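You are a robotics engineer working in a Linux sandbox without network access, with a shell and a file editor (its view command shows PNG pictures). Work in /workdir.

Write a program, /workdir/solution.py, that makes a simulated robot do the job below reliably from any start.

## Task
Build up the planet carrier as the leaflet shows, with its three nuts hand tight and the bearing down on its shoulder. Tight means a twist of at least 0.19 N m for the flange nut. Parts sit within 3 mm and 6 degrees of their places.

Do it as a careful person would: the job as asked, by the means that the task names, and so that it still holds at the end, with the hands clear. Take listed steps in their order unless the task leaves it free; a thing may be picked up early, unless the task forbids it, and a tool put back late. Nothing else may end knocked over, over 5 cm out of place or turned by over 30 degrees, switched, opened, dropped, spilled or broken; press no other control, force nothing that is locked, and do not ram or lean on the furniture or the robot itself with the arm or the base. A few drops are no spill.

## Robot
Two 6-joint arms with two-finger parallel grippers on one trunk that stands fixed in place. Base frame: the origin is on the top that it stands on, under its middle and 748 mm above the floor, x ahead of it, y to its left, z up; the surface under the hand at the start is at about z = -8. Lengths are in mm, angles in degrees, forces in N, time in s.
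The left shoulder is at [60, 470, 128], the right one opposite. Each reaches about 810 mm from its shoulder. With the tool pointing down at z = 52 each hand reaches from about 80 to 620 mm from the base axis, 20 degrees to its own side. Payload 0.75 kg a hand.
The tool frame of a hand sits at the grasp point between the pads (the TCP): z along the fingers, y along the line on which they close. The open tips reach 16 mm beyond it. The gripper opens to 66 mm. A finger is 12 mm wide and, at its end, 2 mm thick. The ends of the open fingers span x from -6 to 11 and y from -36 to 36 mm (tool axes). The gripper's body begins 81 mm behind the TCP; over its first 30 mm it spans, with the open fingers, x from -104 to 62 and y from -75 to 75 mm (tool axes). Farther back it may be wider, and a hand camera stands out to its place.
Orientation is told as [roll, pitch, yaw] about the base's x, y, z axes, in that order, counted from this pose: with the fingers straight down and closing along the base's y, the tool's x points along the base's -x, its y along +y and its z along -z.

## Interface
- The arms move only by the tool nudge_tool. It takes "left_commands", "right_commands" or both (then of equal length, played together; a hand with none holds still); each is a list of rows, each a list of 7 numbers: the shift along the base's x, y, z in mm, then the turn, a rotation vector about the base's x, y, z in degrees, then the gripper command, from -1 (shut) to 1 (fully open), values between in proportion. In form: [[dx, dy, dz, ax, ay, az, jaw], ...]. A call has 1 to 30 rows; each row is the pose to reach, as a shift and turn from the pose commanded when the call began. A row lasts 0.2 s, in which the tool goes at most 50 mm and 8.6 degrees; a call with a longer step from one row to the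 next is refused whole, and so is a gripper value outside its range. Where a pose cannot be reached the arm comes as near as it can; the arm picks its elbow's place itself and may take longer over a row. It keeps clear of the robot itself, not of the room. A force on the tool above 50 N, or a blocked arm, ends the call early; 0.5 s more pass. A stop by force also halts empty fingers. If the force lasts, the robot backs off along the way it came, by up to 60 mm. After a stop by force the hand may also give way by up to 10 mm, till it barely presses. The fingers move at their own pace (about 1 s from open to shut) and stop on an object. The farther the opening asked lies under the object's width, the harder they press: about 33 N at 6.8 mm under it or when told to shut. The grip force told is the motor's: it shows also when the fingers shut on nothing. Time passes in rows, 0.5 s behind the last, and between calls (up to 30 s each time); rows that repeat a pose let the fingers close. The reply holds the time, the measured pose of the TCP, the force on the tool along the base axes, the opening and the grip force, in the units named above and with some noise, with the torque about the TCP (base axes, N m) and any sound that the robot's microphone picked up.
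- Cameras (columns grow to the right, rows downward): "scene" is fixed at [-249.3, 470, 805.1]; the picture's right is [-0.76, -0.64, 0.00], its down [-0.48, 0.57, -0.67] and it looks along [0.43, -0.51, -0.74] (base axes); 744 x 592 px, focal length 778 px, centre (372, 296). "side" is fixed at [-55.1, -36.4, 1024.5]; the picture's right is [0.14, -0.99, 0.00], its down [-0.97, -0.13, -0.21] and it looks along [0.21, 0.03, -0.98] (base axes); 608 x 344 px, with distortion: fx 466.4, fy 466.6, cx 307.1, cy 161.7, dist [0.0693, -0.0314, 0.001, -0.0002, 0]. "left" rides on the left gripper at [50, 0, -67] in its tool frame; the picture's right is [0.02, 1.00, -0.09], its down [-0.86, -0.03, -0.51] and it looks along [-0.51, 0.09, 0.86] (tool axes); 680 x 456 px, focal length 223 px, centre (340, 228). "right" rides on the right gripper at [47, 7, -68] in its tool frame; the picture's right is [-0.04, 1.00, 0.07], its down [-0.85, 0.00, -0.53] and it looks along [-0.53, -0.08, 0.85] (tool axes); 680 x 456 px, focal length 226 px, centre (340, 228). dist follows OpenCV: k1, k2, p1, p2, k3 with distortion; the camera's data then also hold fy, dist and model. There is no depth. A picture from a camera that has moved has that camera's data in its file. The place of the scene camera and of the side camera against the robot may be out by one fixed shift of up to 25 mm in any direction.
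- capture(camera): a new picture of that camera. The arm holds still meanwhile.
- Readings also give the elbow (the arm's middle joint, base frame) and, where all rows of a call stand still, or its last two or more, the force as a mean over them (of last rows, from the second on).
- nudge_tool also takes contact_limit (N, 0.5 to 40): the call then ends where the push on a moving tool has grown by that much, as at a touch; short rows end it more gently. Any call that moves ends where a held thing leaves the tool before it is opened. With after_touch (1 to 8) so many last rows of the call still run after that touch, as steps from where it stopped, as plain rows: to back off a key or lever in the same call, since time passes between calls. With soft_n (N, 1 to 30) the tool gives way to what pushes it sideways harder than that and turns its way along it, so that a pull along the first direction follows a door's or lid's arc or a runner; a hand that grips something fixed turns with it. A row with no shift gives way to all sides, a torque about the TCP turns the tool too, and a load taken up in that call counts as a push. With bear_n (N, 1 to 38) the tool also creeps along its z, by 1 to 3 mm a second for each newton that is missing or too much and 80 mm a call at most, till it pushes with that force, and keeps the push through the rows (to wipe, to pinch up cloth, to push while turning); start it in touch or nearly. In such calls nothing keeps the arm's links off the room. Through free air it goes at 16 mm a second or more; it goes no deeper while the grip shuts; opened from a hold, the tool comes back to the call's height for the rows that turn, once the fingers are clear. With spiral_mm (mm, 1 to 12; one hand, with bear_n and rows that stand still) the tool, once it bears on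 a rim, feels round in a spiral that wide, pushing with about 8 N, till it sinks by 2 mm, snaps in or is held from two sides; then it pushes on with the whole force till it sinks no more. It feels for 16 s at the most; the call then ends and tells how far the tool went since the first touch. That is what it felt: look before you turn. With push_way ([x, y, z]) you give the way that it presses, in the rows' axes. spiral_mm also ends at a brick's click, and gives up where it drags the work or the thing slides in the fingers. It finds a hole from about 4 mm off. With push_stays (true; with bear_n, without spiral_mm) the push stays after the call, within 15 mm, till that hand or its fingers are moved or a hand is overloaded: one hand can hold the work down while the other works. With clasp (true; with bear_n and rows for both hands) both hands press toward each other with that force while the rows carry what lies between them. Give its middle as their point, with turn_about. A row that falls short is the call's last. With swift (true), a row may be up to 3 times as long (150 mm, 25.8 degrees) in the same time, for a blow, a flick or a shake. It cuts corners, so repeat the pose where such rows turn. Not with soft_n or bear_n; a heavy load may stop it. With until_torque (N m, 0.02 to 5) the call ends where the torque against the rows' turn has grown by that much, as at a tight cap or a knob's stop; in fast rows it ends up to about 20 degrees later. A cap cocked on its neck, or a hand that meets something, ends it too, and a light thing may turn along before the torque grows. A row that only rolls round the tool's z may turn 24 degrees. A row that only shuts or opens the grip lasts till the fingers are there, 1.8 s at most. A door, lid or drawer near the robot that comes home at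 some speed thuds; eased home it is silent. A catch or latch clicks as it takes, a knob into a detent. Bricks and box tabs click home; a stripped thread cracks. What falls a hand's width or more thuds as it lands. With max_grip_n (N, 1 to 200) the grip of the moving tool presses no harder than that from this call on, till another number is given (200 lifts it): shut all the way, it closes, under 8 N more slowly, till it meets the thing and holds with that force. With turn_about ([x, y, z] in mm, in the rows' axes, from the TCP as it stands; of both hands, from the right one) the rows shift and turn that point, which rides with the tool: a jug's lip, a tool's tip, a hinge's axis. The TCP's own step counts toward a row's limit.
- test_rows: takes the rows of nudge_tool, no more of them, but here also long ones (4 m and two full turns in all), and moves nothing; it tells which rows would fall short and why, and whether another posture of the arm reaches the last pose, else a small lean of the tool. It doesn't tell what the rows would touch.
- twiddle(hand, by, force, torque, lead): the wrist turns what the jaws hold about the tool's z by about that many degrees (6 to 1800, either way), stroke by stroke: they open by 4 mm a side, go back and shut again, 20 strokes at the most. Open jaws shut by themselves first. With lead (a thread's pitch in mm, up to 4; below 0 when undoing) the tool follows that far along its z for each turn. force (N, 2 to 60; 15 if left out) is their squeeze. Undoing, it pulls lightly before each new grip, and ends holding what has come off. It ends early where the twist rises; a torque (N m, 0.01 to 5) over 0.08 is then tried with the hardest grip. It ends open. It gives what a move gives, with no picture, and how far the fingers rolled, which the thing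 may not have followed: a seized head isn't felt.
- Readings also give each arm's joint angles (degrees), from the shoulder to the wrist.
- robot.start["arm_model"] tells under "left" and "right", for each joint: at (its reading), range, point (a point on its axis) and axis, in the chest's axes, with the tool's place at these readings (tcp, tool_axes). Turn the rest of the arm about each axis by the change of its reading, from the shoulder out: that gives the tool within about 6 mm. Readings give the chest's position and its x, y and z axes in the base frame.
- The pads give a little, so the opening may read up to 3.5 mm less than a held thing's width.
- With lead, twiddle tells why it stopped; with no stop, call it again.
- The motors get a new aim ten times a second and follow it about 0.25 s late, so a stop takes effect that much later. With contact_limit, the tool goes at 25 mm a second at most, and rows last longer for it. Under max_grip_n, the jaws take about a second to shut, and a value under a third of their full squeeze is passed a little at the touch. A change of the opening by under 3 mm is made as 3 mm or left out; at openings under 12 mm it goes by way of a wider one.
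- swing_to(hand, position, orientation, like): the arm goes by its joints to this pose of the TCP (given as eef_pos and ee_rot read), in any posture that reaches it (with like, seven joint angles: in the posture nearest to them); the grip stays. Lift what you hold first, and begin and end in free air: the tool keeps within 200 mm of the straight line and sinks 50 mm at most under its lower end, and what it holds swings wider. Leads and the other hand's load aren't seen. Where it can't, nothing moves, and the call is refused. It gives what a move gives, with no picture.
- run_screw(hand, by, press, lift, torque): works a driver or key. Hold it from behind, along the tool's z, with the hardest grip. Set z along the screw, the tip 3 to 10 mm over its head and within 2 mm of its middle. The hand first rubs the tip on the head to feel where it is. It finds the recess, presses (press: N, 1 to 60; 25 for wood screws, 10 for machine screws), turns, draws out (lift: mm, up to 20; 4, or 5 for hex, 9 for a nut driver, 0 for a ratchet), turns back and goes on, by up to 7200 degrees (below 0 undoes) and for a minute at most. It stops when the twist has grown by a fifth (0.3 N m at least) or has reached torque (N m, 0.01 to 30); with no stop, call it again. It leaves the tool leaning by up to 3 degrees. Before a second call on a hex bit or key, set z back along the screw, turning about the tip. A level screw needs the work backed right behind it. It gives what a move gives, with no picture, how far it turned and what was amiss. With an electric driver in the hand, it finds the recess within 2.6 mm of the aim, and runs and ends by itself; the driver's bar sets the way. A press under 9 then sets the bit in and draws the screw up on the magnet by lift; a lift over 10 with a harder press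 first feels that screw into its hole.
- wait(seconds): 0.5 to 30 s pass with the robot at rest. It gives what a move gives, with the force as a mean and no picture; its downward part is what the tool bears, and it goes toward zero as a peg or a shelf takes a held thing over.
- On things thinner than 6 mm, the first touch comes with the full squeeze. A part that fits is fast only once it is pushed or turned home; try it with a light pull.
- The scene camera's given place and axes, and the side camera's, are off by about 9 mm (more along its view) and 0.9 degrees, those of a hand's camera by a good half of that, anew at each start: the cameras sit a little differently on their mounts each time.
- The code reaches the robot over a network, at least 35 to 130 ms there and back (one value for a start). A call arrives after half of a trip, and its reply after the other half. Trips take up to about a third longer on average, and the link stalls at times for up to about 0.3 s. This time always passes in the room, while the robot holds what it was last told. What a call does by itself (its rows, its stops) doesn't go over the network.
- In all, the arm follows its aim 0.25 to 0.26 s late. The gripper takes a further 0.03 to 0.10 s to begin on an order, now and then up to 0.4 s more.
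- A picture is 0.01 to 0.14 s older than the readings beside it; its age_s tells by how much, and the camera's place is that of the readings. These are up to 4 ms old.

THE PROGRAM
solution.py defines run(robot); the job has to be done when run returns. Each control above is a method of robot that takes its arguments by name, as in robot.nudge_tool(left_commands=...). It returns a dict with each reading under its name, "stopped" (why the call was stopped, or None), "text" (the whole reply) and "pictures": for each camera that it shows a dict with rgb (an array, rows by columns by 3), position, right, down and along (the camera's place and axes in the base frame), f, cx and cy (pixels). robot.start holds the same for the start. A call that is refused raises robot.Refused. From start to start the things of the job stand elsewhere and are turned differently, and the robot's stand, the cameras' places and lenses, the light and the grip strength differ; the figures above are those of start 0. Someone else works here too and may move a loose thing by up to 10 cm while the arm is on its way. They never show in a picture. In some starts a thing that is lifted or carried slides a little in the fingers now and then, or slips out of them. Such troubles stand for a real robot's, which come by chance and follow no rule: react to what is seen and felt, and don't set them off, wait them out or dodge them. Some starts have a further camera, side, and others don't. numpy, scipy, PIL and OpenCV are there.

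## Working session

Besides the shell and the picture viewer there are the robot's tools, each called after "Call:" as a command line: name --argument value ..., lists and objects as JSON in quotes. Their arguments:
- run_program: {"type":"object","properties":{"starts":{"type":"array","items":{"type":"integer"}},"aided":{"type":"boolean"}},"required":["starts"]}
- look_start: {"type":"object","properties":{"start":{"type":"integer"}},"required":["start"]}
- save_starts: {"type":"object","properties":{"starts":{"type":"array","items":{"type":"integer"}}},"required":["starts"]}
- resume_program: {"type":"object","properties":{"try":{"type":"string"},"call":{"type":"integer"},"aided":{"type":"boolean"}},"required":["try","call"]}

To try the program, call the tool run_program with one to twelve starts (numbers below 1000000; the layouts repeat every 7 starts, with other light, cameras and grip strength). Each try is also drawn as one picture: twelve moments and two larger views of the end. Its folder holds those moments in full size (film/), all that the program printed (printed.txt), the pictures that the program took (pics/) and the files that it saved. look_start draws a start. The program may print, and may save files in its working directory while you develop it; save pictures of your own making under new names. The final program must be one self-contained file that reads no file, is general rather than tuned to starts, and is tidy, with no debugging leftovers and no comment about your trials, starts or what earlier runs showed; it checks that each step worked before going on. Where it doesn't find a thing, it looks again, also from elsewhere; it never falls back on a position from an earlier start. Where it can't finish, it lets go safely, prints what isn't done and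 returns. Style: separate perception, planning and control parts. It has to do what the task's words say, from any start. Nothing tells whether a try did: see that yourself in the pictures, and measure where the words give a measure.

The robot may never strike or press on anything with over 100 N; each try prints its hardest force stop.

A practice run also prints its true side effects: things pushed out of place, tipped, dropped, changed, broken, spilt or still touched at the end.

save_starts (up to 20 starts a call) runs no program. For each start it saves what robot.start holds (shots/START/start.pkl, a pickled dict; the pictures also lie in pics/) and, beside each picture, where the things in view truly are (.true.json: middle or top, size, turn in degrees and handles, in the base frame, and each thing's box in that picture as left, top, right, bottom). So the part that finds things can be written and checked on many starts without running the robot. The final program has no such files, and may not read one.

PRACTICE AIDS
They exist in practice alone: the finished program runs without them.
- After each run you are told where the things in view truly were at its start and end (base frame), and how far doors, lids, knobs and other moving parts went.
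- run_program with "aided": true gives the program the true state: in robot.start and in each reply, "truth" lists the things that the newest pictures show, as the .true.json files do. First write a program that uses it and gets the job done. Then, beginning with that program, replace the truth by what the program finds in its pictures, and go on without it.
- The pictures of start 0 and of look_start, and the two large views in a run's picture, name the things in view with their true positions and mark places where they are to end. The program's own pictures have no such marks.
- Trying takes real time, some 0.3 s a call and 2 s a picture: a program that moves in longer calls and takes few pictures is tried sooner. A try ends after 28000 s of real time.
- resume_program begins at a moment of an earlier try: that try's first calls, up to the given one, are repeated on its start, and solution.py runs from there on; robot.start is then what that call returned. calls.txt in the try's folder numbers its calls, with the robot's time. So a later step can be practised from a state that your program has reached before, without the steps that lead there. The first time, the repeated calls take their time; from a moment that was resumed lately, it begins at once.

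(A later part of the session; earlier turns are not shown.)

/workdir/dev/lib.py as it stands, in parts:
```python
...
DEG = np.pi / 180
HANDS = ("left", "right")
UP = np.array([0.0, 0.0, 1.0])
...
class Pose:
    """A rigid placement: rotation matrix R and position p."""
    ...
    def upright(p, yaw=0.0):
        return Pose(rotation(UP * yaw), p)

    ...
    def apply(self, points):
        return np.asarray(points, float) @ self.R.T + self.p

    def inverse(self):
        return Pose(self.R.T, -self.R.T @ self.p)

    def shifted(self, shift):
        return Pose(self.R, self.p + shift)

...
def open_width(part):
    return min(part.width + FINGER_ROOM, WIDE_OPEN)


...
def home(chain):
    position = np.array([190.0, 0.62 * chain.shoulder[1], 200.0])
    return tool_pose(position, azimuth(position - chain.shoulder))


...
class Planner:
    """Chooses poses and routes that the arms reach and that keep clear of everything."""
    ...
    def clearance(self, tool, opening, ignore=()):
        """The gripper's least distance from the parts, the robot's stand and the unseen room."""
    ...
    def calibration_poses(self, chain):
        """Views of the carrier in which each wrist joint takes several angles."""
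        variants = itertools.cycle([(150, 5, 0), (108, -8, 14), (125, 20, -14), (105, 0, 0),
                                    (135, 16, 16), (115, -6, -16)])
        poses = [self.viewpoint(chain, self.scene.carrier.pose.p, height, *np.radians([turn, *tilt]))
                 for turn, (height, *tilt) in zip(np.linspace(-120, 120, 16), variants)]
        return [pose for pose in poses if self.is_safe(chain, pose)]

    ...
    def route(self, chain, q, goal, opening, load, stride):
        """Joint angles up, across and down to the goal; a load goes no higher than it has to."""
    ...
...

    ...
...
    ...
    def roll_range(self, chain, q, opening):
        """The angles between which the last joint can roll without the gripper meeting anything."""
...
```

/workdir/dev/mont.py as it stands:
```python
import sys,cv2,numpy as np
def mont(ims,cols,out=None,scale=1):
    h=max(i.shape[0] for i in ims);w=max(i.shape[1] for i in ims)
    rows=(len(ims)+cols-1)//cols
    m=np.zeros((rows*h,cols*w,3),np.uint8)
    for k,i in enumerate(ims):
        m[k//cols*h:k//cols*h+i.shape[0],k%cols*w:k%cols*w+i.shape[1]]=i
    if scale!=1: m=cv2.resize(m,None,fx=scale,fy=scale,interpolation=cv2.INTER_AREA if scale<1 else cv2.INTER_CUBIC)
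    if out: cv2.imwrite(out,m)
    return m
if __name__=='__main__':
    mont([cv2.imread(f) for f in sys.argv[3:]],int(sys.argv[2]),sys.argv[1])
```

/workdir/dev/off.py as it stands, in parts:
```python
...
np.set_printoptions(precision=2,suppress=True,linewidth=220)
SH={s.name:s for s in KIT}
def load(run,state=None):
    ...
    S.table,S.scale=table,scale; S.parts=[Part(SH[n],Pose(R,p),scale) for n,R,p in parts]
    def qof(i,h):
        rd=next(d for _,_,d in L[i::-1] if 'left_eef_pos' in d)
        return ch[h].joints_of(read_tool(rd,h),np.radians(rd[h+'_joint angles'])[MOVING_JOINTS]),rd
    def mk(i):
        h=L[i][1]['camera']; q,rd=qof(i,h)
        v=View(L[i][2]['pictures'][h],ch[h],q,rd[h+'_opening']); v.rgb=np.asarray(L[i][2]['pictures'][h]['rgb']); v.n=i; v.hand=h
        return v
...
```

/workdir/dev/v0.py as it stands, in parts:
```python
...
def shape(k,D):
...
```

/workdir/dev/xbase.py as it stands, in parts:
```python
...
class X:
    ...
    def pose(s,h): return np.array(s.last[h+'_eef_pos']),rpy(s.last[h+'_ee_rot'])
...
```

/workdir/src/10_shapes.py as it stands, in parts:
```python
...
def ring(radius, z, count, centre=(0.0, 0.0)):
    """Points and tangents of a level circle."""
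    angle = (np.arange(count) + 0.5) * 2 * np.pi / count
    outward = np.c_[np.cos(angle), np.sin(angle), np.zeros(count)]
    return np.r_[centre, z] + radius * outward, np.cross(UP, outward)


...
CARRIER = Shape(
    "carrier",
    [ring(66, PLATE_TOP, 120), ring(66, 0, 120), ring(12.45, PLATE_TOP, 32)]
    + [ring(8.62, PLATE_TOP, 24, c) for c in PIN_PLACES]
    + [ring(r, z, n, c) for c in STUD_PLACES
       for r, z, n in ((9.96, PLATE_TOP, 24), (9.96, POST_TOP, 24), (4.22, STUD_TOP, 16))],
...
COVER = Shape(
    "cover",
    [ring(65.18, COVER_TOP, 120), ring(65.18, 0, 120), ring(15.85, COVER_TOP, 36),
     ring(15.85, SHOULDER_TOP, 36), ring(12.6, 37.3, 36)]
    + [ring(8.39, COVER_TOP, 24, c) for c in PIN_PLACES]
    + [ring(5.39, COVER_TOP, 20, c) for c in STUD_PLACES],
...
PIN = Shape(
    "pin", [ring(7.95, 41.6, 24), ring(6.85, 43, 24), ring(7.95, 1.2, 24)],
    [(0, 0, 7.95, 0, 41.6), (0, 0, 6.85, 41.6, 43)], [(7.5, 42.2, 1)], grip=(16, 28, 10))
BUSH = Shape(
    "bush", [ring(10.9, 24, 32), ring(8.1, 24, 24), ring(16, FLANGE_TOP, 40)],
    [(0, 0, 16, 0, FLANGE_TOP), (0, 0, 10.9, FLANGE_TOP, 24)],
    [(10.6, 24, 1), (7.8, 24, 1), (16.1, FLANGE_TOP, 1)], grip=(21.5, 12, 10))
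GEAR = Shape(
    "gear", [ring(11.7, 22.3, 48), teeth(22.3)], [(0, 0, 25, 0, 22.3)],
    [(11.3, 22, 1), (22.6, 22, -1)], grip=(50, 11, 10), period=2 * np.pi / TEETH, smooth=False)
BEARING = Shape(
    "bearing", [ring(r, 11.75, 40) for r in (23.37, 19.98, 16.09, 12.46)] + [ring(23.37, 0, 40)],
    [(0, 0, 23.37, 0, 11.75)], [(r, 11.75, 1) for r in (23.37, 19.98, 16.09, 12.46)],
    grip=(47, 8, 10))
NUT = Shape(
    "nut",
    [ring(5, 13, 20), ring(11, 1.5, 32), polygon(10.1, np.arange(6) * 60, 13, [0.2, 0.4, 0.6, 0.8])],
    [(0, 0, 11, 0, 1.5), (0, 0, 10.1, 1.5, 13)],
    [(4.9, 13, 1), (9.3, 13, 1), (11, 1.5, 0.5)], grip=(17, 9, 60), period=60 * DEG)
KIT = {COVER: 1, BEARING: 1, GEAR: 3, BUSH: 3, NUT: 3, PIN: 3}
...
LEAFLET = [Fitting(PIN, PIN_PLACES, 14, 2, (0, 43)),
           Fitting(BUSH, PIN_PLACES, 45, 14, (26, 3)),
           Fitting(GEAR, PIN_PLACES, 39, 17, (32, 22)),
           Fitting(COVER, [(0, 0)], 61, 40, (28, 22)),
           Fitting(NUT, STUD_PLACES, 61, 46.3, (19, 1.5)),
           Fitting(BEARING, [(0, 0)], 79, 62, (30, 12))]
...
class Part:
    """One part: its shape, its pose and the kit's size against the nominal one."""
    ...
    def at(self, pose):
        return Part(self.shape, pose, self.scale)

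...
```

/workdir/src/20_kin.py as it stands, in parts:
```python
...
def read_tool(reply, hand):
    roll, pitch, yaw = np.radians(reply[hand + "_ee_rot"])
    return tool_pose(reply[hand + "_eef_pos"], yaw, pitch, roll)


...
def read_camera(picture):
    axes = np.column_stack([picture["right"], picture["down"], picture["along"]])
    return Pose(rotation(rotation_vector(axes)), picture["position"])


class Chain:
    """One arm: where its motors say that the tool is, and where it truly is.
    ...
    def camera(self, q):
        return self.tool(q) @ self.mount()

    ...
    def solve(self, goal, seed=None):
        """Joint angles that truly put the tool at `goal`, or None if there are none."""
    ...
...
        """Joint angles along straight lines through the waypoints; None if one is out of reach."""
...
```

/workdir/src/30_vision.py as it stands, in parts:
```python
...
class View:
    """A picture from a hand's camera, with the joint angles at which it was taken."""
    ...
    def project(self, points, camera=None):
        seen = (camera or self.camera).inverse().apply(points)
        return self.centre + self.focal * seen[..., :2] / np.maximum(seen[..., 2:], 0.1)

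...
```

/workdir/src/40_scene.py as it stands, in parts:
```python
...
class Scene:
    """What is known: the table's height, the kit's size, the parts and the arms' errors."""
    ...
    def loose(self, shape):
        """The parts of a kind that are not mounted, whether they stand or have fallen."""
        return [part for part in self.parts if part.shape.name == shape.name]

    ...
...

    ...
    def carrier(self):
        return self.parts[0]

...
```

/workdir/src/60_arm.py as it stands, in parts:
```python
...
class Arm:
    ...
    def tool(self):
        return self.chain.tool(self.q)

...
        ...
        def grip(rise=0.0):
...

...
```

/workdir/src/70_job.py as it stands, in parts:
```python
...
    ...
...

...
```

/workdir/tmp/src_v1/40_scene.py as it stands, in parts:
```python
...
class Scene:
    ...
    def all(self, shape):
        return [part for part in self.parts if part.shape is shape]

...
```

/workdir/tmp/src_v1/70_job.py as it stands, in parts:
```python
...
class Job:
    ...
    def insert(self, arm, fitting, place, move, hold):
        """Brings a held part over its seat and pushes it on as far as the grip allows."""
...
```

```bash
                        merits[np.abs(wrap(turns, COVER.period)) > DEG] = -np.inf
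                    i, j = np.unravel_index(merits.argmax(), merits.shape)
                    grip = part.pose.inverse() @ grips(part, lean)[i]
                    moves.append((merits[i, j], Move(chain, part, grip, releases[j])))
                merit, move = max(moves, key=lambda choice: choice[0])
                if merit > -np.inf:
                    return move
        return None

    def plan_mounting(self, parts, seated):
        return self.plan_move(parts, [seated], LEANS[:1] if seated.shape is NUT else LEANS[:3])

    def plan_righting(self, part):
        """How a fallen part is taken and put down tipped back; None if there is no way."""
        shape, spots = part.shape, self.free_spots(part)
        for share, chain, way in itertools.product((0.5, 0.4, 0.6, 0.25), self.scene.chains, (1, -1)):
            tools = grips(part, way * share * shape.tipping)
            if shape.period == 2 * np.pi:
                tools = [tools[way < 0]]
            starts = self._rate(chain, tools, part, [part])
            for place in spots if starts.max() > -np.inf else ():
                releases = [pinching(place + UP * shape.tipped_pinch * part.scale, yaw * DEG,
                                     way * (share - 1) * shape.tipping) for yaw in range(0, 360, 20)]
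                ends = self._rate(chain, releases, part, [part])
                if ends.max() > -np.inf:
                    grip = part.pose.inverse() @ tools[starts.argmax()]
                    return Move(chain, part, grip, releases[ends.argmax()])
        return None

    def plan_shift(self, part, seated):
        """How a part gets to a place from which it can be righted or mounted; None if it can't."""
        fallen = isinstance(part.shape, Fallen)
        targets = (part.at(Pose.upright(place, part.pose.yaw + turn * DEG))
                   for place in self.free_spots(part) for turn in (0, 90, 45, 180, 135)[:1 + 4 * fallen]
                   if apart(place, part.pose.p) > 15 or turn)
        targets = (target for target in targets if self._goes_on(part, target, seated))
        return self.plan_move([part], list(itertools.islice(targets, 2)), LEANS)

    def _goes_on(self, part, target, seated):
        pose, part.pose = part.pose, target.pose
        fallen = isinstance(part.shape, Fallen)
        move = self.plan_righting(part) if fallen else self.plan_mounting([part], seated)
        part.pose = pose
        return move is not None

    def roll_range(self, chain, q, opening):
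        """The angles between which the last joint can roll without the gripper meeting anything."""
        ends = []
        for way in (-1, 1):
            end = q[5]
            for angle in np.arange(q[5], way * 166 * DEG, way * 5 * DEG):
                if self.clearance(chain.tool(np.r_[q[:5], angle]), opening) < 2:
                    break
                end = angle
            ends.append(end)
        return ends


E
cat > src/60_arm.py <<'E'
# ==================================================================================================
# Control: one arm
# ==================================================================================================

class Arm:
    """Moves one arm.  Its joints are soft and stick, so it is steered by what they read."""

    STIFFNESS = np.repeat([200e3, 30e3], 3)  # N mm per radian

    def __init__(self, robot, hand):
        self.robot, self.hand = robot, hand
        self.chain = Chain(robot.start["arm_model"][hand], robot.start["chest position"])
        self._read(robot.start)
        self.aim, self.aim_is_sure, self.lead = self.q.copy(), False, np.zeros(6)
        self.asked_opening = WIDE_OPEN
        self.chain.told_mount = self.told.inverse() @ read_camera(robot.start["pictures"][hand])

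    def _read(self, reply):
        self.told = read_tool(reply, self.hand)
        angles = np.radians(reply[self.hand + "_joint angles"])[MOVING_JOINTS]
        self.q = self.chain.joints_of(self.told, angles)
        self.opening = reply[self.hand + "_opening"]
        self.squeeze = reply[self.hand + "_grasp_force"]
        self.lift = reply[self.hand + "_ft_force"][2]
        self.twist = reply[self.hand + "_torque"][2]
        self.stopped = reply["stopped"]

    @property
    def tool(self):
        return self.chain.tool(self.q)

    def look(self):
        picture = self.robot.capture(camera=self.hand)["pictures"][self.hand]
        self.q = self.chain.joints_of(read_camera(picture) @ self.chain.told_mount.inverse(), self.q)
        return View(picture, self.chain, self.q, self.opening)

    def _send(self, aims, **options):
        """One call that leads the arm through the given joint aims."""
        start, rows = self.chain.told_tool(self.aim), [np.zeros(7)]
        for aim in aims:
            step = start.step_to(self.chain.told_tool(aim))
            turn = step[3:] / DEG
            if np.linalg.norm(turn - rows[-1][3:6]) > 180:
                turn -= 360 * unit(turn)
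            rows.append(np.r_[step[:3], turn, 2 * self.asked_opening / WIDE_OPEN - 1])
        options[self.hand + "_commands"] = np.round(rows[1:], 4).tolist()
        try:
            self._read(self.robot.nudge_tool(**options))
        except self.robot.Refused as refusal:
            raise Failure("a move was refused: %s" % refusal) from None
        self.aim = (self.q if self.stopped else aims[-1]).copy()
        if self.stopped:
            P('STOP', self.stopped)  #dev
            self.aim_is_sure = False
            if "until_torque" not in options:
                raise Failure("the arm %s" % self.stopped)

    def confirm_aim(self):
        """Rows count from the robot's own aim; where that isn't known exactly, this sets it."""
        if self.aim_is_sure:
            return
        tool = self.chain.told_tool(self.aim)
        try:
            self._read(self.robot.swing_to(hand=self.hand, position=tool.p.tolist(),
                                           orientation=told_angles(tool),
                                           like=np.insert(self.aim / DEG, 2, 0).tolist()))
        except self.robot.Refused as refusal:  #dev
            P('SWING REFUSED', refusal); return  #dev
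        except self.robot.Refused:
            return
        self.aim_is_sure = not self.stopped
        if self.stopped:
            self.aim = self.q.copy()

    def follow(self, path):
        """Moves through joint angles, and ends within some mm of the last."""
        for chunk in np.array_split(path + path[-1:], 1 + len(path) // 22):
            self._send(chunk)

    def glide(self, goal, stride=33.0):
        path = self.chain.path(self.aim, [goal], stride)
        if path is None:
            raise Failure("a pose is out of reach")
        self.follow(path)

    def rise(self, height):
        self.glide(self.chain.tool(self.aim).shifted(UP * height), 10.0)

    def _ease_to(self, aim, rows):
        rows = max(rows, 1 + int(np.abs(aim - self.aim).sum() / (8 * DEG)))
        self._send(np.linspace(self.aim, aim, rows + 1)[1:])

    def miss(self, goal, tip):
        """Where a point of the tool is, counted from where it is at the goal."""
        return self.tool.apply(tip) - goal.apply(tip)

    def _step(self, goal, tip, drop, firmly):
        """Sinks by `drop` and steers `tip` toward the plumb line through its goal.

        The wrist sticks least, so it does the fine steering.
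        """
        wanted = self.chain.solve(goal.shifted(UP * self.miss(goal, tip)[2]), self.q)
        if wanted is None:
            raise Failure("a pose is out of reach")
        miss, jacobian = wanted - self.q, self.chain.jacobian(self.q, self.tool.apply(tip))
        change = miss * np.r_[[0.6 if firmly else 0.15] * 3, 0, 0, 0.6]
        sideways = (jacobian @ (0.7 * miss - 0.5 * change))[:2]
        change[3:5] = np.linalg.solve(jacobian[:2, 3:5], sideways)
        change += np.linalg.solve(jacobian, [0, 0, -drop, 0, 0, 0])
        self._ease_to(self.aim + change, 2)

    def descend(self, goal, tip, tolerance):
        """Sinks along the plumb line to about the goal, ever slower; False if it meets something."""
        unloaded = self.lift
        for _ in range(40):
            miss = self.miss(goal, tip)
            height, off = miss[2], np.hypot(*miss[:2])
            if -2.0 < height < 1.0 and off < tolerance:
                break
            if self.lift - unloaded > 9.0:
                return False
            if height < 1.0:
                tolerance += 0.08
            drop = np.clip(height / 3, 1.5, 8) if height >= 1.0 else 0.6 * height
            self._step(goal, tip, drop, height > 10 or off > 2.5)
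        return True

    def _give(self, force, tip):
        """How far the joints' aims must lead for the tip to press down with a force."""
        return -force * self.chain.jacobian(self.q, self.tool.apply(tip))[2] / self.STIFFNESS

    def tare(self):
        """Notes, in free air, what the arm reads and how its aim leads when it bears nothing."""
        self.unloaded, self.lead = self.lift, self.aim - self.q

    def press(self, tip, depth, force):
        """Pushes straight down till the tip has sunk by `depth` or no longer sinks under `force`."""
        start, sunk, push = self.tool, 0.0, np.clip(self.lift - self.unloaded - 3, 0, force)
        for _ in range(40):
            ahead = min(2.5 if sunk < 3 else 5.0, depth + 1.5 - sunk)
            aim = self.chain.solve(start.shifted(-UP * (sunk + ahead)), self.q)
            if aim is None:
                break
            self._ease_to(aim + self.lead + self._give(push, tip), 2)
            before, sunk, load = sunk, -self.miss(start, tip)[2], self.lift - self.unloaded
            P('  press', self.miss(start, tip).round(1), round(push, 1), self.lift, self.opening)  #dev
            if sunk > depth or (load > force and sunk < before + 0.5):
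                break
            if sunk < before + 0.6 * ahead:
                push = min(push + np.clip(0.6 * (force + 1.5 - load), -3, 2 + push / 2), 1.3 * force)
            else:
                push = max(push - 1.0, 0.0)
        return sunk

    def relax(self):
        """Takes the load off after pressing."""
        self._ease_to(self.q + self.lead, 4)

    def roll(self, angle, pace, drop=0.0, rest=0, **options):
        """Turns the last joint, by `pace` a row, while the tool sinks; then rests for some rows."""
        change = np.linalg.solve(self.chain.jacobian(self.q, self.tool.p), [0, 0, -drop, 0, 0, 0])
        change[5] += angle
        aims = np.linspace(self.aim, self.aim + change, 2 + int(abs(angle) / pace))[1:]
        aims = np.vstack([aims] + [aims[-1]] * rest)
        for chunk in np.array_split(aims, 1 + len(aims) // 30):
            self._send(chunk, **options)
            if self.stopped:
                return

    def set_opening(self, opening):
        self.asked_opening = min(opening, WIDE_OPEN)
        for _ in range(4):
            self._send([self.aim] * 3)
            if abs(self.opening - self.asked_opening) < 3 or (not opening and self.squeeze > 15):
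                return


# ==================================================================================================
# Control: taking, carrying and putting down
# ==================================================================================================

class Hands:
    """Works with one arm at a time, while the other one waits at its home."""

    def __init__(self, arms, scene, planner):
        self.arms, self.scene, self.planner = arms, scene, planner
        self.arm = None
        self.load = None  # the part that is held, posed in tool axes
        self.taken_at = None

    def draw_back(self):
        for arm in self.arms:
            arm.glide(home(arm.chain))
            arm.confirm_aim()
        self.arm = None

    def park(self):
        if self.arm:
            self.travel(self.arm.chain, home(self.arm.chain))
            self.arm = None

    def travel(self, chain, goal, opening=None):
        """Takes an arm to a pose in free air; its fingers go to `opening` once they have risen."""
        if self.arm and self.arm.chain is not chain:
            self.park()
        arm = self.arm = next(arm for arm in self.arms if arm.chain is chain)
        opening = opening or arm.asked_opening
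        path = self.planner.route(chain, arm.aim, goal, max(opening, arm.opening), self.load,
                                  20.0 if self.load else 33.0)
        if opening > arm.asked_opening and self.planner.clearance(arm.tool, opening) < 8:
            rising = sum(apart(chain.tool(q).p, chain.tool(arm.aim).p) < 1 for q in path[:5])
            if 0 < rising < len(path):
                arm.follow(path[:rising])
                path = path[rising:]
        arm.asked_opening = opening
        arm.follow(path)
        arm.confirm_aim()
        return arm

    def holds(self, part):
        return -5.0 < self.arm.opening - part.width < 1.0

    def take(self, move):
        """Comes down on a part, watching it all the way, and grips it."""
        part = move.part
        over_top = part.height - part.shape.pinch[2] * part.scale + 11

        def grip(rise=0.0):
            return (part.pose @ move.grip).shifted(UP * rise)

        arm = self.travel(move.chain, grip(over_top + 22), open_width(part))
        P('TAKE', arm.robot.n, arm.hand, part.shape.name, part.pose.p, (arm.q / DEG).round())  #dev
        self._confirm(part, 4.0)
        clear = arm.descend(grip(over_top), PAD, 2.0)
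        self._confirm(part, 1.5)
        if not (clear and arm.descend(grip(), PAD, 0.8)):
            raise Failure("the fingers met something beside the %s" % part.shape.name)
        arm.set_opening(0.0)
        P('shut', arm.miss(grip(), PAD), arm.opening - part.width)  #dev
        if not self.holds(part):
            raise Failure("the fingers missed the %s" % part.shape.name)
        self.scene.follow(part, arm.look(), trust=2.0)
        self.scene.parts.remove(part)
        self.load, self.taken_at = part.at(arm.tool.inverse() @ part.pose), arm.tool

    def _confirm(self, part, leeway):
        moved = self.scene.follow(part, self.arm.look(), trust=2.0)
        if moved is None or moved > leeway:
            raise Failure("the %s has moved" % part.shape.name)

    def check_load(self):
        """Looks how the load sits in the fingers now; returns that view."""
        view = self.arm.look()
        load = measure_hold(self.load, view) if self.holds(self.load) else None
        if load is None:
            raise Failure("the %s has slipped" % self.load.shape.name)
        self.load = load
        return view

    def put_down(self, release):
        """Lowers the load until it touches, with the tool at about the given pose, and lets go."""
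        arm = self.travel(self.arm.chain, release.shifted(UP * HOVER))
        P('PUT', arm.robot.n, release.p, (arm.q / DEG).round()); draw(arm.look(), [self.load.at(arm.tool @ self.load.pose)], 'put')  #dev
        arm.descend(release.shifted(UP * 16), PAD, 4.0)
        arm.tare()
        arm.press(PAD, arm.miss(release, PAD)[2] + 6, 4.0)
        arm.relax()
        self.scene.lost_at = arm.tool.apply(PAD)
        self.let_go(self.load)

    def let_go(self, part):
        self.load = None
        self.arm.set_opening(open_width(part))
        self.arm.rise(part.height - part.shape.pinch[2] * part.scale + 22)

    def get_free(self):
        """After a failure: puts back what is still held, and opens the hand."""
        arm = self.arm
        if arm is None:
            return
        self.scene.lost_at = arm.tool.apply(PAD)
        if not arm.asked_opening:
            arm.set_opening(0.0)
            if self.load and arm.opening > 6:
                self.put_down(self.taken_at)
            else:
                self.load = None
                arm.set_opening(arm.opening + FINGER_ROOM + 2)


E
cat > src/70_job.py <<'E'
# ==================================================================================================
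# The job: looking about
# ==================================================================================================

class Lookout:
    """Moves the hands' cameras about to learn, and to keep up with, where everything is."""

    def __init__(self, hands):
        self.hands, self.scene, self.planner = hands, hands.scene, hands.planner

    def get_bearings(self):
        """Calibrates both arms on the carrier and finds the kit."""
        scene, overview = self.scene, []
        scene.reset()
        self.hands.draw_back()
        views = [self._find_carrier()]
        for chain in scene.chains:
            self._calibrate(chain, views)
            overview += self._survey(chain, self._own_half(chain))
        for shape, count in KIT.items():
            scene.parts += scene.detect(shape, overview, count)
        scene.adjust(views + overview, (2, 1.5, 1, 1))
        dev_bearings(self, views, overview)  #dev

    def _find_carrier(self):
        places = [(200, 0), (130, 60), (270, 80), (200, 200)]
        for (x, y), chain in itertools.product(places, self.scene.chains):
            pose = self.planner.viewpoint(chain, np.array([x, y * np.sign(chain.shoulder[1])]), 175.0)
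            if self.planner.is_safe(chain, pose):
                view = self.hands.travel(chain, pose).look()
                if self.scene.discover_carrier(view):
                    return view
        raise Failure("the carrier is not to be seen")

    def _calibrate(self, chain, views):
        poses, known = self.planner.calibration_poses(chain), len(views)
        for pose in poses:
            if pose is poses[0]:
                self.hands.travel(chain, pose)
            else:
                self.hands.arm.glide(pose)
            view = self.hands.arm.look()
            if self.scene.register(view):
                views.append(view)
                self.scene.adjust(views, (1.5,))
        self.scene.adjust(views, (3, 2, 1.5, 1))
        P('calibrated', len(poses), len(views) - known, max(map(self.scene.misfit, views)), np.abs(chain.errors / chain.ERROR_SPREAD).max())  #dev
        if len(views) < known + 5 or max(map(self.scene.misfit, views)) > 1.5:
            raise Failure("the views of the carrier don't agree")

    @staticmethod
    def _own_half(chain):
        return np.multiply([(280, 110), (170, 110), (50, 120), (50, 230), (160, 230), (280, 230),
                            (290, 360), (270, 450), (180, 350), (80, 320)],
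                           (1, np.sign(chain.shoulder[1])))

    def _nearest_first(self, place):
        return sorted(self.scene.chains, key=lambda chain: apart(chain.shoulder, place))

    def _survey(self, chain, targets, turns=(0,), lowest=140):
        return [self.hands.travel(chain, pose, WIDE_OPEN).look()
                for pose in self.planner.survey_poses(chain, targets, turns, lowest)]

    def look_at(self, place, chain=None):
        """Close views of a place from three sides."""
        return self._survey(chain or self._nearest_first(place)[0], [place], (-45, 0, 45), 110)

    def take_stock(self, place, chain=None):
        """Measures the parts around a place anew, and forgets those that are gone."""
        scene, views = self.scene, self.look_at(place, chain)
        for part in scene.refresh(views):
            P('gone', part.shape.name, part.pose.p)  #dev
            if part is scene.carrier:
                part.pose = self._search(part.shape, part.pose.p).pose
            else:
                scene.parts.remove(part)
        return views

    def find_missing(self):
        for shape in self.scene.missing():
            self.scene.parts.append(self._search(shape, self.scene.lost_at))

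    def _search(self, shape, lost_at):
        for place in self._likely_places(shape, lost_at):
            found = self.scene.scan(shape, self.look_at(place), [place], SURELY_SEEN)
            if found:
                P('FOUND', self.hands.arm.robot.n, shape.name, type(found[0].shape).__name__, found[0].pose.p)  #dev
                return found[0]
        raise Stuck("a %s is nowhere to be seen" % shape.name)

    def _likely_places(self, shape, lost_at):
        """Where a part went missing, and then what wider and wider looks suggest."""
        scene, rounds = self.scene, []
        if lost_at is not None:
            yield np.r_[lost_at[:2], scene.table]
            rounds.append((self._nearest_first(lost_at)[0], ring(75, 0, 6, lost_at[:2])[0], 0))
        chains = self._nearest_first(scene.carrier.pose.p if lost_at is None else lost_at)
        for turn, chain in itertools.product((0, 50), chains):
            rounds.append((chain, np.vstack([[(100, 0), (280, 0)], self._own_half(chain)]), turn))
        for chain, targets, turn in rounds:
            views, tiles = self._survey(chain, targets, [turn]), scene.tiles()
            tiles = tiles[apart(tiles[:, None, :2], targets[:, :2]).min(axis=1) < 130]
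            for part in scene.scan(shape, views, tiles, SEEN)[:3]:
                yield part.pose.p


# ==================================================================================================
# The job: mounting
# ==================================================================================================

GRIP_HOLDS = 12.0  # N along the fingers that a part takes without sliding
FIRM_PUSH = 35.0
THREAD_PITCH = 1.3
SNUG, TIGHT, WELL_TIGHT = 0.12, 0.205, 0.29  # N m


class Fitter:
    """Mounts one part of the leaflet on its seat."""

    def __init__(self, lookout, fitting, place):
        self.lookout, self.hands = lookout, lookout.hands
        self.scene, self.planner = lookout.scene, lookout.planner
        self.fitting, self.place, self.shape = fitting, place, fitting.shape

    @property
    def arm(self):
        return self.hands.arm

    @property
    def seated(self):
        return self.scene.seated(self.fitting, self.place)

    def mount(self, again):
        if not (again and self._recover()):
            move = self._prepare()
            self.hands.take(move)
            self._insert(move.release)
        if self.shape is NUT:
            self._screw_down()
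        if not self.arm.asked_opening:
            self.hands.let_go(self.seated)
        self._press_home()
        self.scene.note_mounted(self.fitting, self.place)

    def _recover(self):
        """Looks how things stand after a failure; True if the part is on its seat all the same."""
        if self.arm is None:
            return False
        trouble_at, had_load = self.arm.tool.p, self.hands.load is not None
        self.hands.get_free()
        self.lookout.take_stock(trouble_at)
        if self.shape not in self.scene.missing() or apart(self.scene.lost_at, self.seated.pose.p) > 90:
            return False
        views = self.lookout.look_at(self.seated.pose.p)
        found = self.scene.on_seat(self.fitting, self.place, views, SURELY_SEEN)
        if found:
            self._stand_over(found[0])
        return bool(found)

    def _stand_over(self, part):
        chain, tool = self.planner.plan_reach(part)
        self.hands.travel(chain, tool.shifted(UP * (part.height + 15)), open_width(part))

    def _prepare(self):
        """Rights and shifts parts as far as needed; returns the move that brings one to the seat."""
        planner = self.planner
        for _ in range(8):
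            self.lookout.find_missing()
            parts = self.scene.loose(self.shape)
            astray = [part for part in self.scene.parts[1:] if part.pose.p[2] > self.scene.table + 7]
            move = planner.plan_mounting([part for part in parts if part.shape is self.shape], self.seated)
            if move and not astray:
                if self.shape is COVER:
                    self.lookout.take_stock(self.seated.pose.p, move.chain)
                return move
            helps = (isinstance(part.shape, Fallen) and planner.plan_righting(part)
                     or planner.plan_shift(part, self.seated) for part in astray or parts)
            move = next(filter(None, helps), None)
            if move is None:
                raise Stuck("no hand can bring a %s to its seat" % self.shape.name)
            P('HELP'); print(self.arm.robot.n, 'help', move.part.shape.name, type(move.part.shape).__name__)  #dev
            self.hands.take(move)
            self.hands.put_down(move.release)
        raise Failure("a %s does not come to stand" % self.shape.name)

    def _watch_carrier(self, view, hidden_by, trust):
        """Measures the carrier anew, unless the cover is over it."""
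        scene = self.scene
        if self.shape is not COVER and scene.follow(scene.carrier, view, [hidden_by], trust) is None:
            raise Failure("the carrier has moved")

    def _insert(self, release):
        """Brings the held part over its seat and pushes it on as far as the grip allows."""
        hands, arm = self.hands, self.arm
        way = (self.fitting.entry - self.fitting.seat) * self.scene.scale

        def over_entry(height, aside=(0, 0)):
            return holding(hands.load, self.seated.pose.shifted((*aside, way + height)), release)

        def look(trust):
            view = hands.check_load()
            self._watch_carrier(view, hands.load.at(view.tool @ hands.load.pose), trust)

        hands.travel(arm.chain, over_entry(HOVER))
        for aside in [(0, 0), (0, 0)] + three(1.3, 0):
            look(1.0)
            arm.descend(over_entry(12.0), hands.load.pose.p, 2.0)
            look(0.5)
            foot = hands.load.pose.p
            arm.tare()
            if arm.descend(over_entry(2.0, aside), foot, 0.6):
                arm.tare()
                P('above', arm.robot.n, arm.miss(over_entry(0), foot), (arm.q / DEG).round())  #dev
                arm.descend(over_entry(-3.0, aside), foot, 3.0)
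            left = arm.miss(over_entry(-way), foot)[2]
            P('entered', arm.miss(over_entry(0), foot), arm.lift - arm.unloaded)  #dev
            left -= arm.press(foot, left + 1.0, 5.0 if self.shape is NUT else GRIP_HOLDS)
            arm.relax()
            P('pressed', round(left, 1))  #dev
            view = arm.look()
            self._watch_carrier(view, hands.load.at(view.tool @ hands.load.pose), 0.5)
            if self.scene.on_seat(self.fitting, self.place, [view], SEEN):
                hands.load = None
                return
            P('RETRY'); print(arm.robot.n, 'retry', self.shape.name)  #dev
            arm.rise(way - left + 25)
        raise Failure("the %s does not go on" % self.shape.name)

    def _inspect(self):
        """The part on the seat, and how far it stands proud."""
        view = self.arm.look()
        self._watch_carrier(view, self.seated, 1.0)
        found = self.scene.on_seat(self.fitting, self.place, [view], SEEN)
        if found is None:
            raise Failure("the %s is not on its seat" % self.shape.name)
        return found

    def _press_home(self):
        """Presses on the part with the fingertips if it stands proud; on the bearing in any case."""
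        opening, face = self.fitting.face
        part, proud = self._inspect()
        if proud < (3.0 if self.shape is NUT else 1.8) and self.shape is not BEARING:
            return
        if self.arm.tool.tilt < 175 * DEG:
            self._stand_over(part)
            part, proud = self._inspect()
        arm = self.arm
        for _ in range(3):
            P('TAMP', proud); print('tamp', part.shape.name, round(proud, 1))  #dev
            touch = pinching(part.point(UP * face) + 5 * UP, arm.tool.yaw + np.pi)
            arm.set_opening(opening * part.scale)
            arm.tare()
            if arm.descend(touch.shifted(UP * 3), PAD, 0.6):
                arm.tare()
            arm.press(PAD, proud + 9, FIRM_PUSH)
            P('tamped', arm.miss(touch, PAD))  #dev
            arm.relax()
            arm.rise(part.height - face * part.scale + proud + 20)
            arm.set_opening(open_width(part))
            part, proud = self._inspect()
            if proud < 2.5:
                return
        raise Failure("the %s does not go home" % self.shape.name)

    def _screw_down(self):
        """Runs the nut down its stud, stroke by stroke, and tightens it."""
        arm, scale = self.arm, self.scene.scale
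        proud = self._regrip(PAD_ON_AXIS) if arm.asked_opening else 10.0
        clockwise = -int(np.sign(arm.chain.jacobian(arm.q, arm.tool.p)[5, 5]))
        first, last = self.planner.roll_range(arm.chain, arm.q, 30 * scale)[::clockwise]
        P('range', first / DEG, last / DEG)  #dev
        idle = []
        for _ in range(45):
            stroke = last - arm.aim[5]
            arm.roll(stroke, (22 if proud > 2.5 else 10) * DEG,
                     THREAD_PITCH * scale * abs(stroke) / (2 * np.pi), until_torque=SNUG)
            snug = bool(arm.stopped)
            P('stroke', arm.robot.n, round(arm.q[5] / DEG), arm.lift, arm.twist, arm.opening)  #dev
            around = arm.tool
            arm.set_opening(35.5 * scale)
            arm.descend(around.shifted(UP * arm.miss(around, PAD)[2]), PAD_ON_AXIS, 2.0)
            flats = ((arm.q[5] - first) * clockwise + 3 * DEG) // NUT.period
            if snug:
                flats = min(flats, 1) * ((last - arm.q[5]) * clockwise < 40 * DEG)
            if flats:
                arm.roll(-clockwise * flats * NUT.period, 22 * DEG)
                idle.append(abs(arm.twist))
            proud = self._regrip(PAD if snug else PAD_ON_AXIS)
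            if snug and self._tighten(clockwise, np.median(idle or [0.06])):
                return
        raise Failure("a nut does not get tight")

    def _regrip(self, pad):
        """Takes the nut on its stud by its flats; returns how far it still stands proud."""
        arm = self.arm
        for _ in range(4):
            nut, proud = self._inspect()
            yaw = arm.tool.yaw + np.pi + wrap(nut.pose.yaw - arm.tool.yaw, NUT.period)
            goals = [pinching(nut.point(NUT.pinch + 0.5 * UP), yaw + flats * NUT.period, 0.0, pad)
                     for flats in (0, 1, -1)]
            goal = next((goal for goal in goals if arm.chain.solve(goal, arm.q) is not None), goals[0])
            arm.descend(goal, pad, 0.9)
            arm.tare()
            arm.set_opening(0.0)
            P('regrip', arm.miss(goal, pad), goal.step_to(arm.tool)[3:] / DEG, arm.opening)  #dev
            if self.hands.holds(nut):
                return proud
            arm.set_opening(open_width(nut))
            arm.rise(6.0)
        raise Failure("the fingers don't get hold of a nut")

    def _tighten(self, clockwise, idle):
        """Turns the nut on in small steps, leaning on it so that the carrier stays put."""
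        arm = self.arm
        arm.press(PAD, 4.0, GRIP_HOLDS)
        on_flats, twist = arm.opening, 0.0
        for _ in range(10):
            arm.roll(clockwise * 2.5 * DEG, 3 * DEG, rest=2)
            twist = max(twist, arm.twist - idle)
            P(' tighten', round(arm.q[5] / DEG, 1), arm.tool.p.round(1), arm.lift, arm.twist, idle, arm.opening)  #dev
            if twist > WELL_TIGHT or arm.opening > on_flats + 0.9:
                break
        arm.relax()
        print('twist', round(twist, 2))  #dev
        return twist > TIGHT


def persist(step, attempts):
    """Tries a step again and again; it is told whether it has failed before."""
    for attempt in range(attempts):
        try:
            return step(attempt > 0)
        except Failure as failure:
            P('FAILURE', LOG and len(LOG) - 1, failure); print(len(LOG) - 1, str(failure)[:70])  #dev
            trouble = failure
    raise Stuck(trouble)


def run(robot):
    arms = [Arm(robot, hand) for hand in HANDS]
    scene = Scene(arm.chain for arm in arms)
    hands = Hands(arms, scene, Planner(scene))
    lookout = Lookout(hands)
    try:
        persist(lambda again: lookout.get_bearings(), 3)
        for fitting in LEAFLET:
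            for place in fitting.places:
                persist(Fitter(lookout, fitting, place).mount, 12)
        print("The carrier is built up.")
    except Stuck as reason:
        left = ", ".join("%d x %s" % (n, shape.name) for shape, n in scene.to_mount.items() if n)
        print("Stopped, because %s. Not mounted: %s." % (reason, left))
    try:
        persist(lambda again: (hands.get_free(), hands.park()), 4)
    except Stuck as reason:
        print("The hand could not be taken clear, because %s." % reason)
E
python3 - <<'E'
import re
p='/workdir/src/20_kin.py'; s=open(p).read()
s=s.replace('''def read_camera(''','''def told_angles(tool):
    """Roll, pitch and yaw in degrees, as the robot tells them."""
    turn = tool.R @ FINGERS_DOWN
    return np.degrees([np.arctan2(turn[2, 1], turn[2, 2]), -np.arcsin(turn[2, 0]),
                       azimuth(turn[:, 0])]).tolist()


def read_camera(''')
s=s.replace("def path(self, q, waypoints, stride, turn):","def path(self, q, waypoints, stride):")
s=s.replace("np.linalg.norm(tipped + UP * spun) / turn))","np.linalg.norm(tipped + UP * spun) / (7.5 * DEG)))")
open(p,'w').write(s)
p='/workdir/src/40_scene.py'; s=open(p).read()
s=s.replace('''        self.chains = list(chains)
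        self.table, self.scale, self.parts = -8.0, 1.0, []
''','''        self.chains = list(chains)
        self.to_mount = dict(KIT)
        self.lost_at = None
        self.reset()

    def reset(self):
        self.table, self.scale, self.parts = -8.0, 1.0, []
''')
s=s.replace('''    @property
    def carrier(self):''','''    def missing(self):
        """The kind of each part that is still to be mounted and whose place isn't known."""
        return [shape for shape, count in self.to_mount.items()
                for _ in range(count - len(self.loose(shape)))]

    def note_mounted(self, fitting, place):
        self.carrier.shape = self.carrier.shape.joined(fitting.shape, np.r_[place, fitting.seat])
        self.to_mount[fitting.shape] -= 1

    @property
    def carrier(self):''')
s=s.replace('''    def seated(self, fitting, place):''','''    def refresh(self, views):
        """Measures anew the parts that the views should show; returns those that they don't."""
        gone = []
        for part in self.parts:
            near = [view for view in views
                    if view.faces(part) and len(view.evidence(part, self.parts)) > 40]
            if len(near) > 1:
                found, score = locate(part, near, self.parts, 6.0)
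                P('refresh', part.shape.name, found.pose.p - part.pose.p, len(near), round(score, 2))  #dev
                if score > SEEN:
                    part.pose = found.pose
                else:
                    gone.append(part)
        return gone

    def seated(self, fitting, place):''')
s=s.replace('''    def on_seat(self, fitting, place, view):
        """The part that a view shows on its counterpart and how far it stands proud, or None."""''','''    def on_seat(self, fitting, place, views, least):
        """The part that the views show on its counterpart and how far it stands proud, or None."""''')
s=s.replace("part = align(seated, [view], self.parts,","part = align(seated, views, self.parts,")
s=s.replace("part = fit(part, [view], self.parts, slack)","part = fit(part, views, self.parts, slack)")
s=s.replace("score, proud = agreement(part, [view], self.parts),","score, proud = agreement(part, views, self.parts),")
s=s.replace("draw(view, [part, self.carrier], 'seat')","draw(views[0], [part, self.carrier], 'seat')")
s=s.replace("if score > SURELY_SEEN and proud","if score > least and proud")
s=s.replace('''def measure_hold(part, hold, view):
    """A held part's pose in the tool, which it may have left by sliding; None if it isn't seen."""
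    big = part.shape is COVER''','''def measure_hold(load, view):
    """A held part as it sits in the tool now, for it may have slid; None if it isn't seen."""
    big = load.shape is COVER''')
s=s.replace("before = part.at(view.tool @ hold)\n    turns = all_turns(part.shape)","before = load.at(view.tool @ load.pose)\n    turns = all_turns(load.shape)")
s=s.replace("P('hold', part.shape.name","P('hold', load.shape.name")
s=s.replace("return view.tool.inverse() @ slid.pose if score","return slid.at(view.tool.inverse() @ slid.pose) if score")
open(p,'w').write(s)
p='/workdir/src/10_shapes.py'; s=open(p).read()
s=s.replace("FINGER_TIP = 16.0\n","")
open(p,'w').write(s)
p='/workdir/src/30_vision.py'; s=open(p).read()
s=s.replace("values = np.concatenate([view.evidence(part, others) for view in views])","values = np.concatenate([view.evidence(part, others) for view in views] + [[]])")
open(p,'w').write(s)
p='/workdir/dev/dev.py'; s=open(p).read()
s=s.replace("d['pictures']={c:dict(p) for c,p in","d['pictures']={c:{k:v for k,v in p.items() if k!='rgb'} for c,p in")
s=s.replace("def run(robot):\n","job_run=run\ndef run(robot):\n")
s=s.replace("J.robot.start['arm_model']","J.arms[0].robot.start['arm_model']")
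open(p,'w').write(s)
open('/workdir/dev/job.py','w').write('''def dev_bearings(J,W,V):
    S=J.scene; savestate(J.hands)
    for p in S.parts: P('found',p.shape.name,p.pose.p,round(agreement(p,[v for v in V+W if v.faces(p)],S.parts),2))
    P('scale',S.scale,'table',S.table,'n',len(W),len(V),'call',len(LOG)-1)
    for a in J.hands.arms: P('errs',errs(a.chain))
    P('misfit',np.array([S.misfit(w) for w in W]))
    if len(S.parts)<15: print('only',len(S.parts))
def main(robot):
    job_run(robot); P('DONE',time.process_time())
''')
E
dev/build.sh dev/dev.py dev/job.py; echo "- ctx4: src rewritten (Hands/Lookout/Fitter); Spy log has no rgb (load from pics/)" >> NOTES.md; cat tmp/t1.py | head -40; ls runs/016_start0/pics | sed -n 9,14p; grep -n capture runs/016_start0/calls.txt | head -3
```

```text
import sys; sys.path.insert(0,'dev')
from off import *
for k in range(4):
    st=pickle.load(open(f'shots/{k}/start.pkl','rb'))
    for h in HANDS:
        c=Chain(st['arm_model'][h],st['chest position']); Ti=c.rest_tool.inverse()
        a=Ti.R@c.axes[5]; p=Ti.apply(c.pivots[5])
        print(k,h,a*100,p,'at z=0',p-a*p[2]/a[2],'at z=11',p+a*(11-p[2])/a[2])
print(st['arm_model']['right'])
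005_left.json
005_left.png
008_left.json
008_left.png
010_left.json
010_left.png
4:4 8.1 s capture
6:6 14.1 s capture
8:8 15.9 s capture
```

```bash
cd /workdir && python3 - <<'E'
p='/workdir/src/70_job.py'; s=open(p).read()
s=s.replace("trouble_at, had_load = self.arm.tool.p, self.hands.load is not None","trouble_at = self.arm.tool.p")
open(p,'w').write(s)
p='/workdir/src/60_arm.py'; s=open(p).read()
s=s.replace('''        self.aim, self.aim_is_sure, self.lead = self.q.copy(), False, np.zeros(6)
''','''        self.aim, self.aim_is_sure = self.q.copy(), False
        self.unloaded, self.lead = 0.0, np.zeros(6)
''')
open(p,'w').write(s)
p='/workdir/dev/off.py'; s=open(p).read()
s=s.replace("SH={s.name:s for s in KIT}","SH={s.name:s for s in list(KIT)+[CARRIER]}\nimport glob,json")
s=s.replace("""        v=View(L[i][2]['pictures'][h],ch[h],q,rd[h+'_opening']); v.rgb=np.asarray(L[i][2]['pictures'][h]['rgb']);""","""        pic=dict(L[i][2]['pictures'][h])
        if 'rgb' not in pic: pic['rgb']=cv2.imread(files[mk.all.index(i)])[...,::-1]
        v=View(pic,ch[h],q,rd[h+'_opening']); v.rgb=np.asarray(pic['rgb']);""")
s=s.replace("    def qof(i,h):","    files=sorted((f for f in glob.glob(f'/workdir/runs/{run}/pics/*.png') if not f.split('/')[-1].startswith('000_')),key=lambda f:int(f.split('/')[-1].split('_')[0]))\n    def qof(i,h):")
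s+='''
NAMES={'planet carrier':CARRIER,'carrier cover':COVER,'blue-sealed bearing':BEARING,'planet gear':GEAR,'flanged bush':BUSH,'flange nut':NUT,'planet pin':PIN}
def shot(k):
    st=pickle.load(open(f'/workdir/shots/{k}/start.pkl','rb')); T={}
    for f in glob.glob(f'/workdir/shots/{k}/pics/*.true.json'):
        d=json.load(open(f))
        for e in d.get('things',d): T[tuple(e['centre'])]=e
    ch={h:Chain(st['arm_model'][h],st['chest position']) for h in HANDS}
    for h in HANDS: ch[h].told_mount=read_tool(st,h).inverse()@read_camera(st['pictures'][h])
    S=Scene(ch.values()); c=[e for e in T.values() if e['name']=='planet carrier'][0]
    S.scale=c['size'][0]/132.7; S.table=c['foot_top_z'][0]
    for n,sh in NAMES.items():
        S.parts+=[Part(sh,Pose.upright((*e['centre'][:2],S.table),(e['yaw']+90)*DEG),S.scale) for e in T.values() if e['name'].split()[-1]==n.split()[-1]]
    return st,ch,S,T
'''
open(p,'w').write(s)
E
dev/build.sh dev/dev.py dev/job.py
cat > tmp/feas.py <<'E'
import sys; sys.path.insert(0,'dev')
from off import *
for k in map(int,sys.argv[1:]):
    st,ch,S,T=shot(k); Pl=Planner(S); t0=time.time(); out=[]; nm={c:h[0] for h,c in ch.items()}
    Q={c:c.solve(home(c)) for c in ch.values()}
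    out.append('n%d cal%s'%(len(S.parts),[len(Pl.calibration_poses(c)) for c in ch.values()]))
    def go(m,end):
        c=m.chain; g=m.part.pose@m.grip; w=open_width(m.part)
        p1=Pl.route(c,Q[c],g.shifted(UP*45),w,None,33.)
        c1=min(Pl.clearance(c.tool(q),w) for q in p1)
        S.parts.remove(m.part); ld=m.part.at(m.grip.inverse())
        p2=Pl.route(c,c.solve(g),m.release.shifted(UP*end),m.part.width,ld,20.); Q[c]=p2[-1]
        c2=min(Pl.clearance(c.tool(q),m.part.width) for q in p2)
        lean=round(180-g.tilt/DEG)
        return '%s%s%s'%(nm[c],'/%d'%lean if lean else '', '(c%d,%d,r%d,%d)'%(c1,c2,len(p1),len(p2)) if min(c1,c2)<5 or max(len(p1),len(p2))>36 else '')
    for f in LEAFLET:
        out.append(f.shape.name)
        for pl in f.places:
            seated=S.seated(f,pl)
            if not S.loose(f.shape): out.append('none'); continue
            m=Pl.plan_mounting(S.loose(f.shape),seated)
            if m is None:
                m=next(filter(None,(Pl.plan_shift(p,seated) for p in S.loose(f.shape))),None)
                if m is None: out.append('STUCK%s'%[p.pose.p[:2].tolist() for p in S.loose(f.shape)]); S.parts.remove(S.loose(f.shape)[0]); continue
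                out.append('shift:'+go(m,36)); m.part.pose=m.release@m.grip.inverse(); S.parts.append(m.part)
                m=Pl.plan_mounting(S.loose(f.shape),seated)
            out.append(go(m,36+(f.entry-f.seat)))
            if f.shape is NUT:
                a,b=Pl.roll_range(m.chain,m.chain.solve(m.release.shifted(UP*9)),30*S.scale); out[-1]+='[%d]'%((b-a)/DEG)
            S.note_mounted(f,pl)
    print(k,' '.join(out),'%.0fs'%(time.time()-t0),flush=True)
E
(python3 tmp/feas.py 0 1 2 3 > tmp/f1.txt 2>&1 & python3 tmp/feas.py 4 5 6 > tmp/f2.txt 2>&1; wait); cat tmp/f1.txt tmp/f2.txt
```

```text
0 n15 cal[10, 15] pin l l l(c8,8,r38,50) bush l l l gear l l l cover r nut r[325] r[210] r[325] bearing r 8s
1 n15 cal[11, 16] pin l/8 shift:r/32 r shift:l/24(c4,4,r24,42) r bush r l l/8(c13,42,r15,37) gear r l l/8 cover r nut r[330] r[324] shift:r/16(c8,8,r11,43) r[325] bearing r 16s
2 n15 cal[13, 14] pin l l l bush l l l gear l l l cover r nut r[325] r[325] STUCK[[8.0, -83.0]] bearing r 8s
3 n15 cal[12, 15] pin l l l bush l l l gear l l l cover r nut r[330] r[329] r(c3,2,r8,17)[324] bearing r 8s
4 n15 cal[11, 13] pin l l l bush l l shift:l/16 l gear l l l cover r nut r[325] r[324] r[325] bearing r 9s
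5 n15 cal[12, 11] pin l l l bush l l l gear l l l cover r nut shift:r/32 l[330] r[325] r[325] bearing r 9s
6 n15 cal[10, 14] pin l l l(c14,14,r28,39) bush l l l gear l l l cover r nut r[330] r[195] shift:r/16 r[324] bearing r 9s
```

```bash
cd /workdir && cat > tmp/t13.py <<'E'
import sys; sys.path.insert(0,'dev')
from off import *
for k in sorted(range(20),key=lambda k:(k%7,k)):
    st,ch,S,T=shot(k)
    ps=sorted(S.parts,key=lambda p:np.hypot(*p.pose.p[:2]))[:3]
    print(k,len(S.parts),round(S.scale,2),S.carrier.pose.p[:2],[(p.shape.name,p.pose.p[:2].tolist()) for p in ps],'side' in st['pictures'])
E
python3 tmp/t13.py; cat tmp/t11.py
```

```text
0 15 1.07 [183. -40.] [('pin', [13.0, 131.0]), ('bush', [65.0, 132.0]), ('nut', [17.0, -185.0])] True
7 15 1.07 [183. -40.] [('pin', [13.0, 131.0]), ('bush', [65.0, 132.0]), ('nut', [17.0, -185.0])] True
14 15 1.07 [183. -40.] [('pin', [13.0, 131.0]), ('bush', [65.0, 132.0]), ('nut', [17.0, -185.0])] True
1 15 0.94 [230. -57.] [('pin', [77.0, 27.0]), ('pin', [39.0, 90.0]), ('nut', [54.0, -96.0])] True
8 15 0.94 [230. -57.] [('pin', [77.0, 27.0]), ('pin', [39.0, 90.0]), ('nut', [54.0, -96.0])] True
15 15 0.94 [230. -57.] [('pin', [77.0, 27.0]), ('pin', [39.0, 90.0]), ('nut', [54.0, -96.0])] True
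2 15 1.0 [218.  -6.] [('nut', [8.0, -83.0]), ('pin', [41.0, 150.0]), ('pin', [62.0, 198.0])] True
9 15 1.0 [218.  -7.] [('nut', [8.0, -83.0]), ('pin', [41.0, 150.0]), ('pin', [62.0, 198.0])] True
16 15 1.0 [218.  -6.] [('nut', [8.0, -83.0]), ('pin', [41.0, 150.0]), ('pin', [62.0, 198.0])] True
3 15 0.93 [201. -19.] [('nut', [53.0, -119.0]), ('bush', [77.0, 130.0]), ('pin', [38.0, 158.0])] True
10 15 0.93 [201. -19.] [('nut', [53.0, -119.0]), ('bush', [77.0, 130.0]), ('pin', [38.0, 158.0])] True
17 15 0.93 [201. -19.] [('nut', [53.0, -119.0]), ('bush', [77.0, 130.0]), ('pin', [38.0, 158.0])] True
4 15 0.95 [223.  -6.] [('bush', [20.0, 106.0]), ('pin', [59.0, 129.0]), ('nut', [132.0, -88.0])] True
11 15 0.95 [223.  -6.] [('bush', [20.0, 106.0]), ('pin', [59.0, 129.0]), ('nut', [132.0, -88.0])] True
18 15 0.95 [223.  -6.] [('bush', [20.0, 106.0]), ('pin', [59.0, 129.0]), ('nut', [132.0, -88.0])] True
5 15 1.04 [213.  14.] [('nut', [85.0, -39.0]), ('pin', [74.0, 164.0]), ('nut', [29.0, -179.0])] True
12 15 1.04 [213.  14.] [('nut', [85.0, -39.0]), ('pin', [74.0, 164.0]), ('nut', [29.0, -179.0])] True
19 15 1.04 [213.  14.] [('nut', [85.0, -39.0]), ('pin', [74.0, 164.0]), ('nut', [29.0, -179.0])] True
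6 15 0.98 [175. -30.] [('nut', [23.0, -129.0]), ('pin', [18.0, 145.0]), ('nut', [73.0, -130.0])] True
13 15 0.98 [175. -30.] [('nut', [23.0, -129.0]), ('pin', [18.0, 145.0]), ('nut', [73.0, -130.0])] True
import json,glob,numpy as np,collections
D=collections.defaultdict(list)
for k in range(20):
    for f in glob.glob(f'shots/{k}/pics/*scene*.true.json')[:1]:
        T=json.load(open(f)); T=T if isinstance(T,list) else T.get('things',T)
        s=[x for x in T if x['name']=='planet carrier'][0]['size'][0]/132
        for x in T: D[x['name']].append(np.array(x['size'])/s)
for n,v in D.items(): print(n,np.mean(v,0).round(1))
```

```bash
cd /workdir && cat > tmp/t14.py <<'E'
import sys; sys.path.insert(0,'dev')
from off import *
M=np.array([(0,0,57,46),(0,0,46,66),(0,0,38,125),(-10,0,32,170),(-28,0,32,215),(-48,0,34,270),(-72,0,36,340)],float)
ims=[]
for run in ('016_start0','016_start3'):
    L,ch,S,mk=load(run)
    c=[]
    for i in mk.all[:75]:
        h=L[i][1]['camera']; cam=ch[h].camera(mk.q(i,h)[0]); s=cam.inverse().apply([0,0,90.])
        if s[2]>60 and abs(s[0]/s[2])<1.0 and -0.8<s[1]/s[2]<0.3: c.append((np.linalg.norm(s),i))
    for _,i in sorted(c)[:3]:
        v=mk(i); im=np.ascontiguousarray(v.rgb[...,::-1]); im=np.uint8(255*(im/255)**0.6)
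        b=S.table
        for x,y,r,t in M:
            for z in (b,t):
                P3=ring(r,z,60,(x,y))[0]; ok=v.camera.inverse().apply(P3)[:,2]>10
                for u in v.project(P3[ok]): cv2.circle(im,tuple(int(a) for a in u),1,(0,255,0) if z==t else (0,255,255),-1)
            b=t
        ims.append(im)
    del L
mont(ims,2,'tmp/m.jpg')
E
python3 tmp/t14.py
```

```text
(no output)
```

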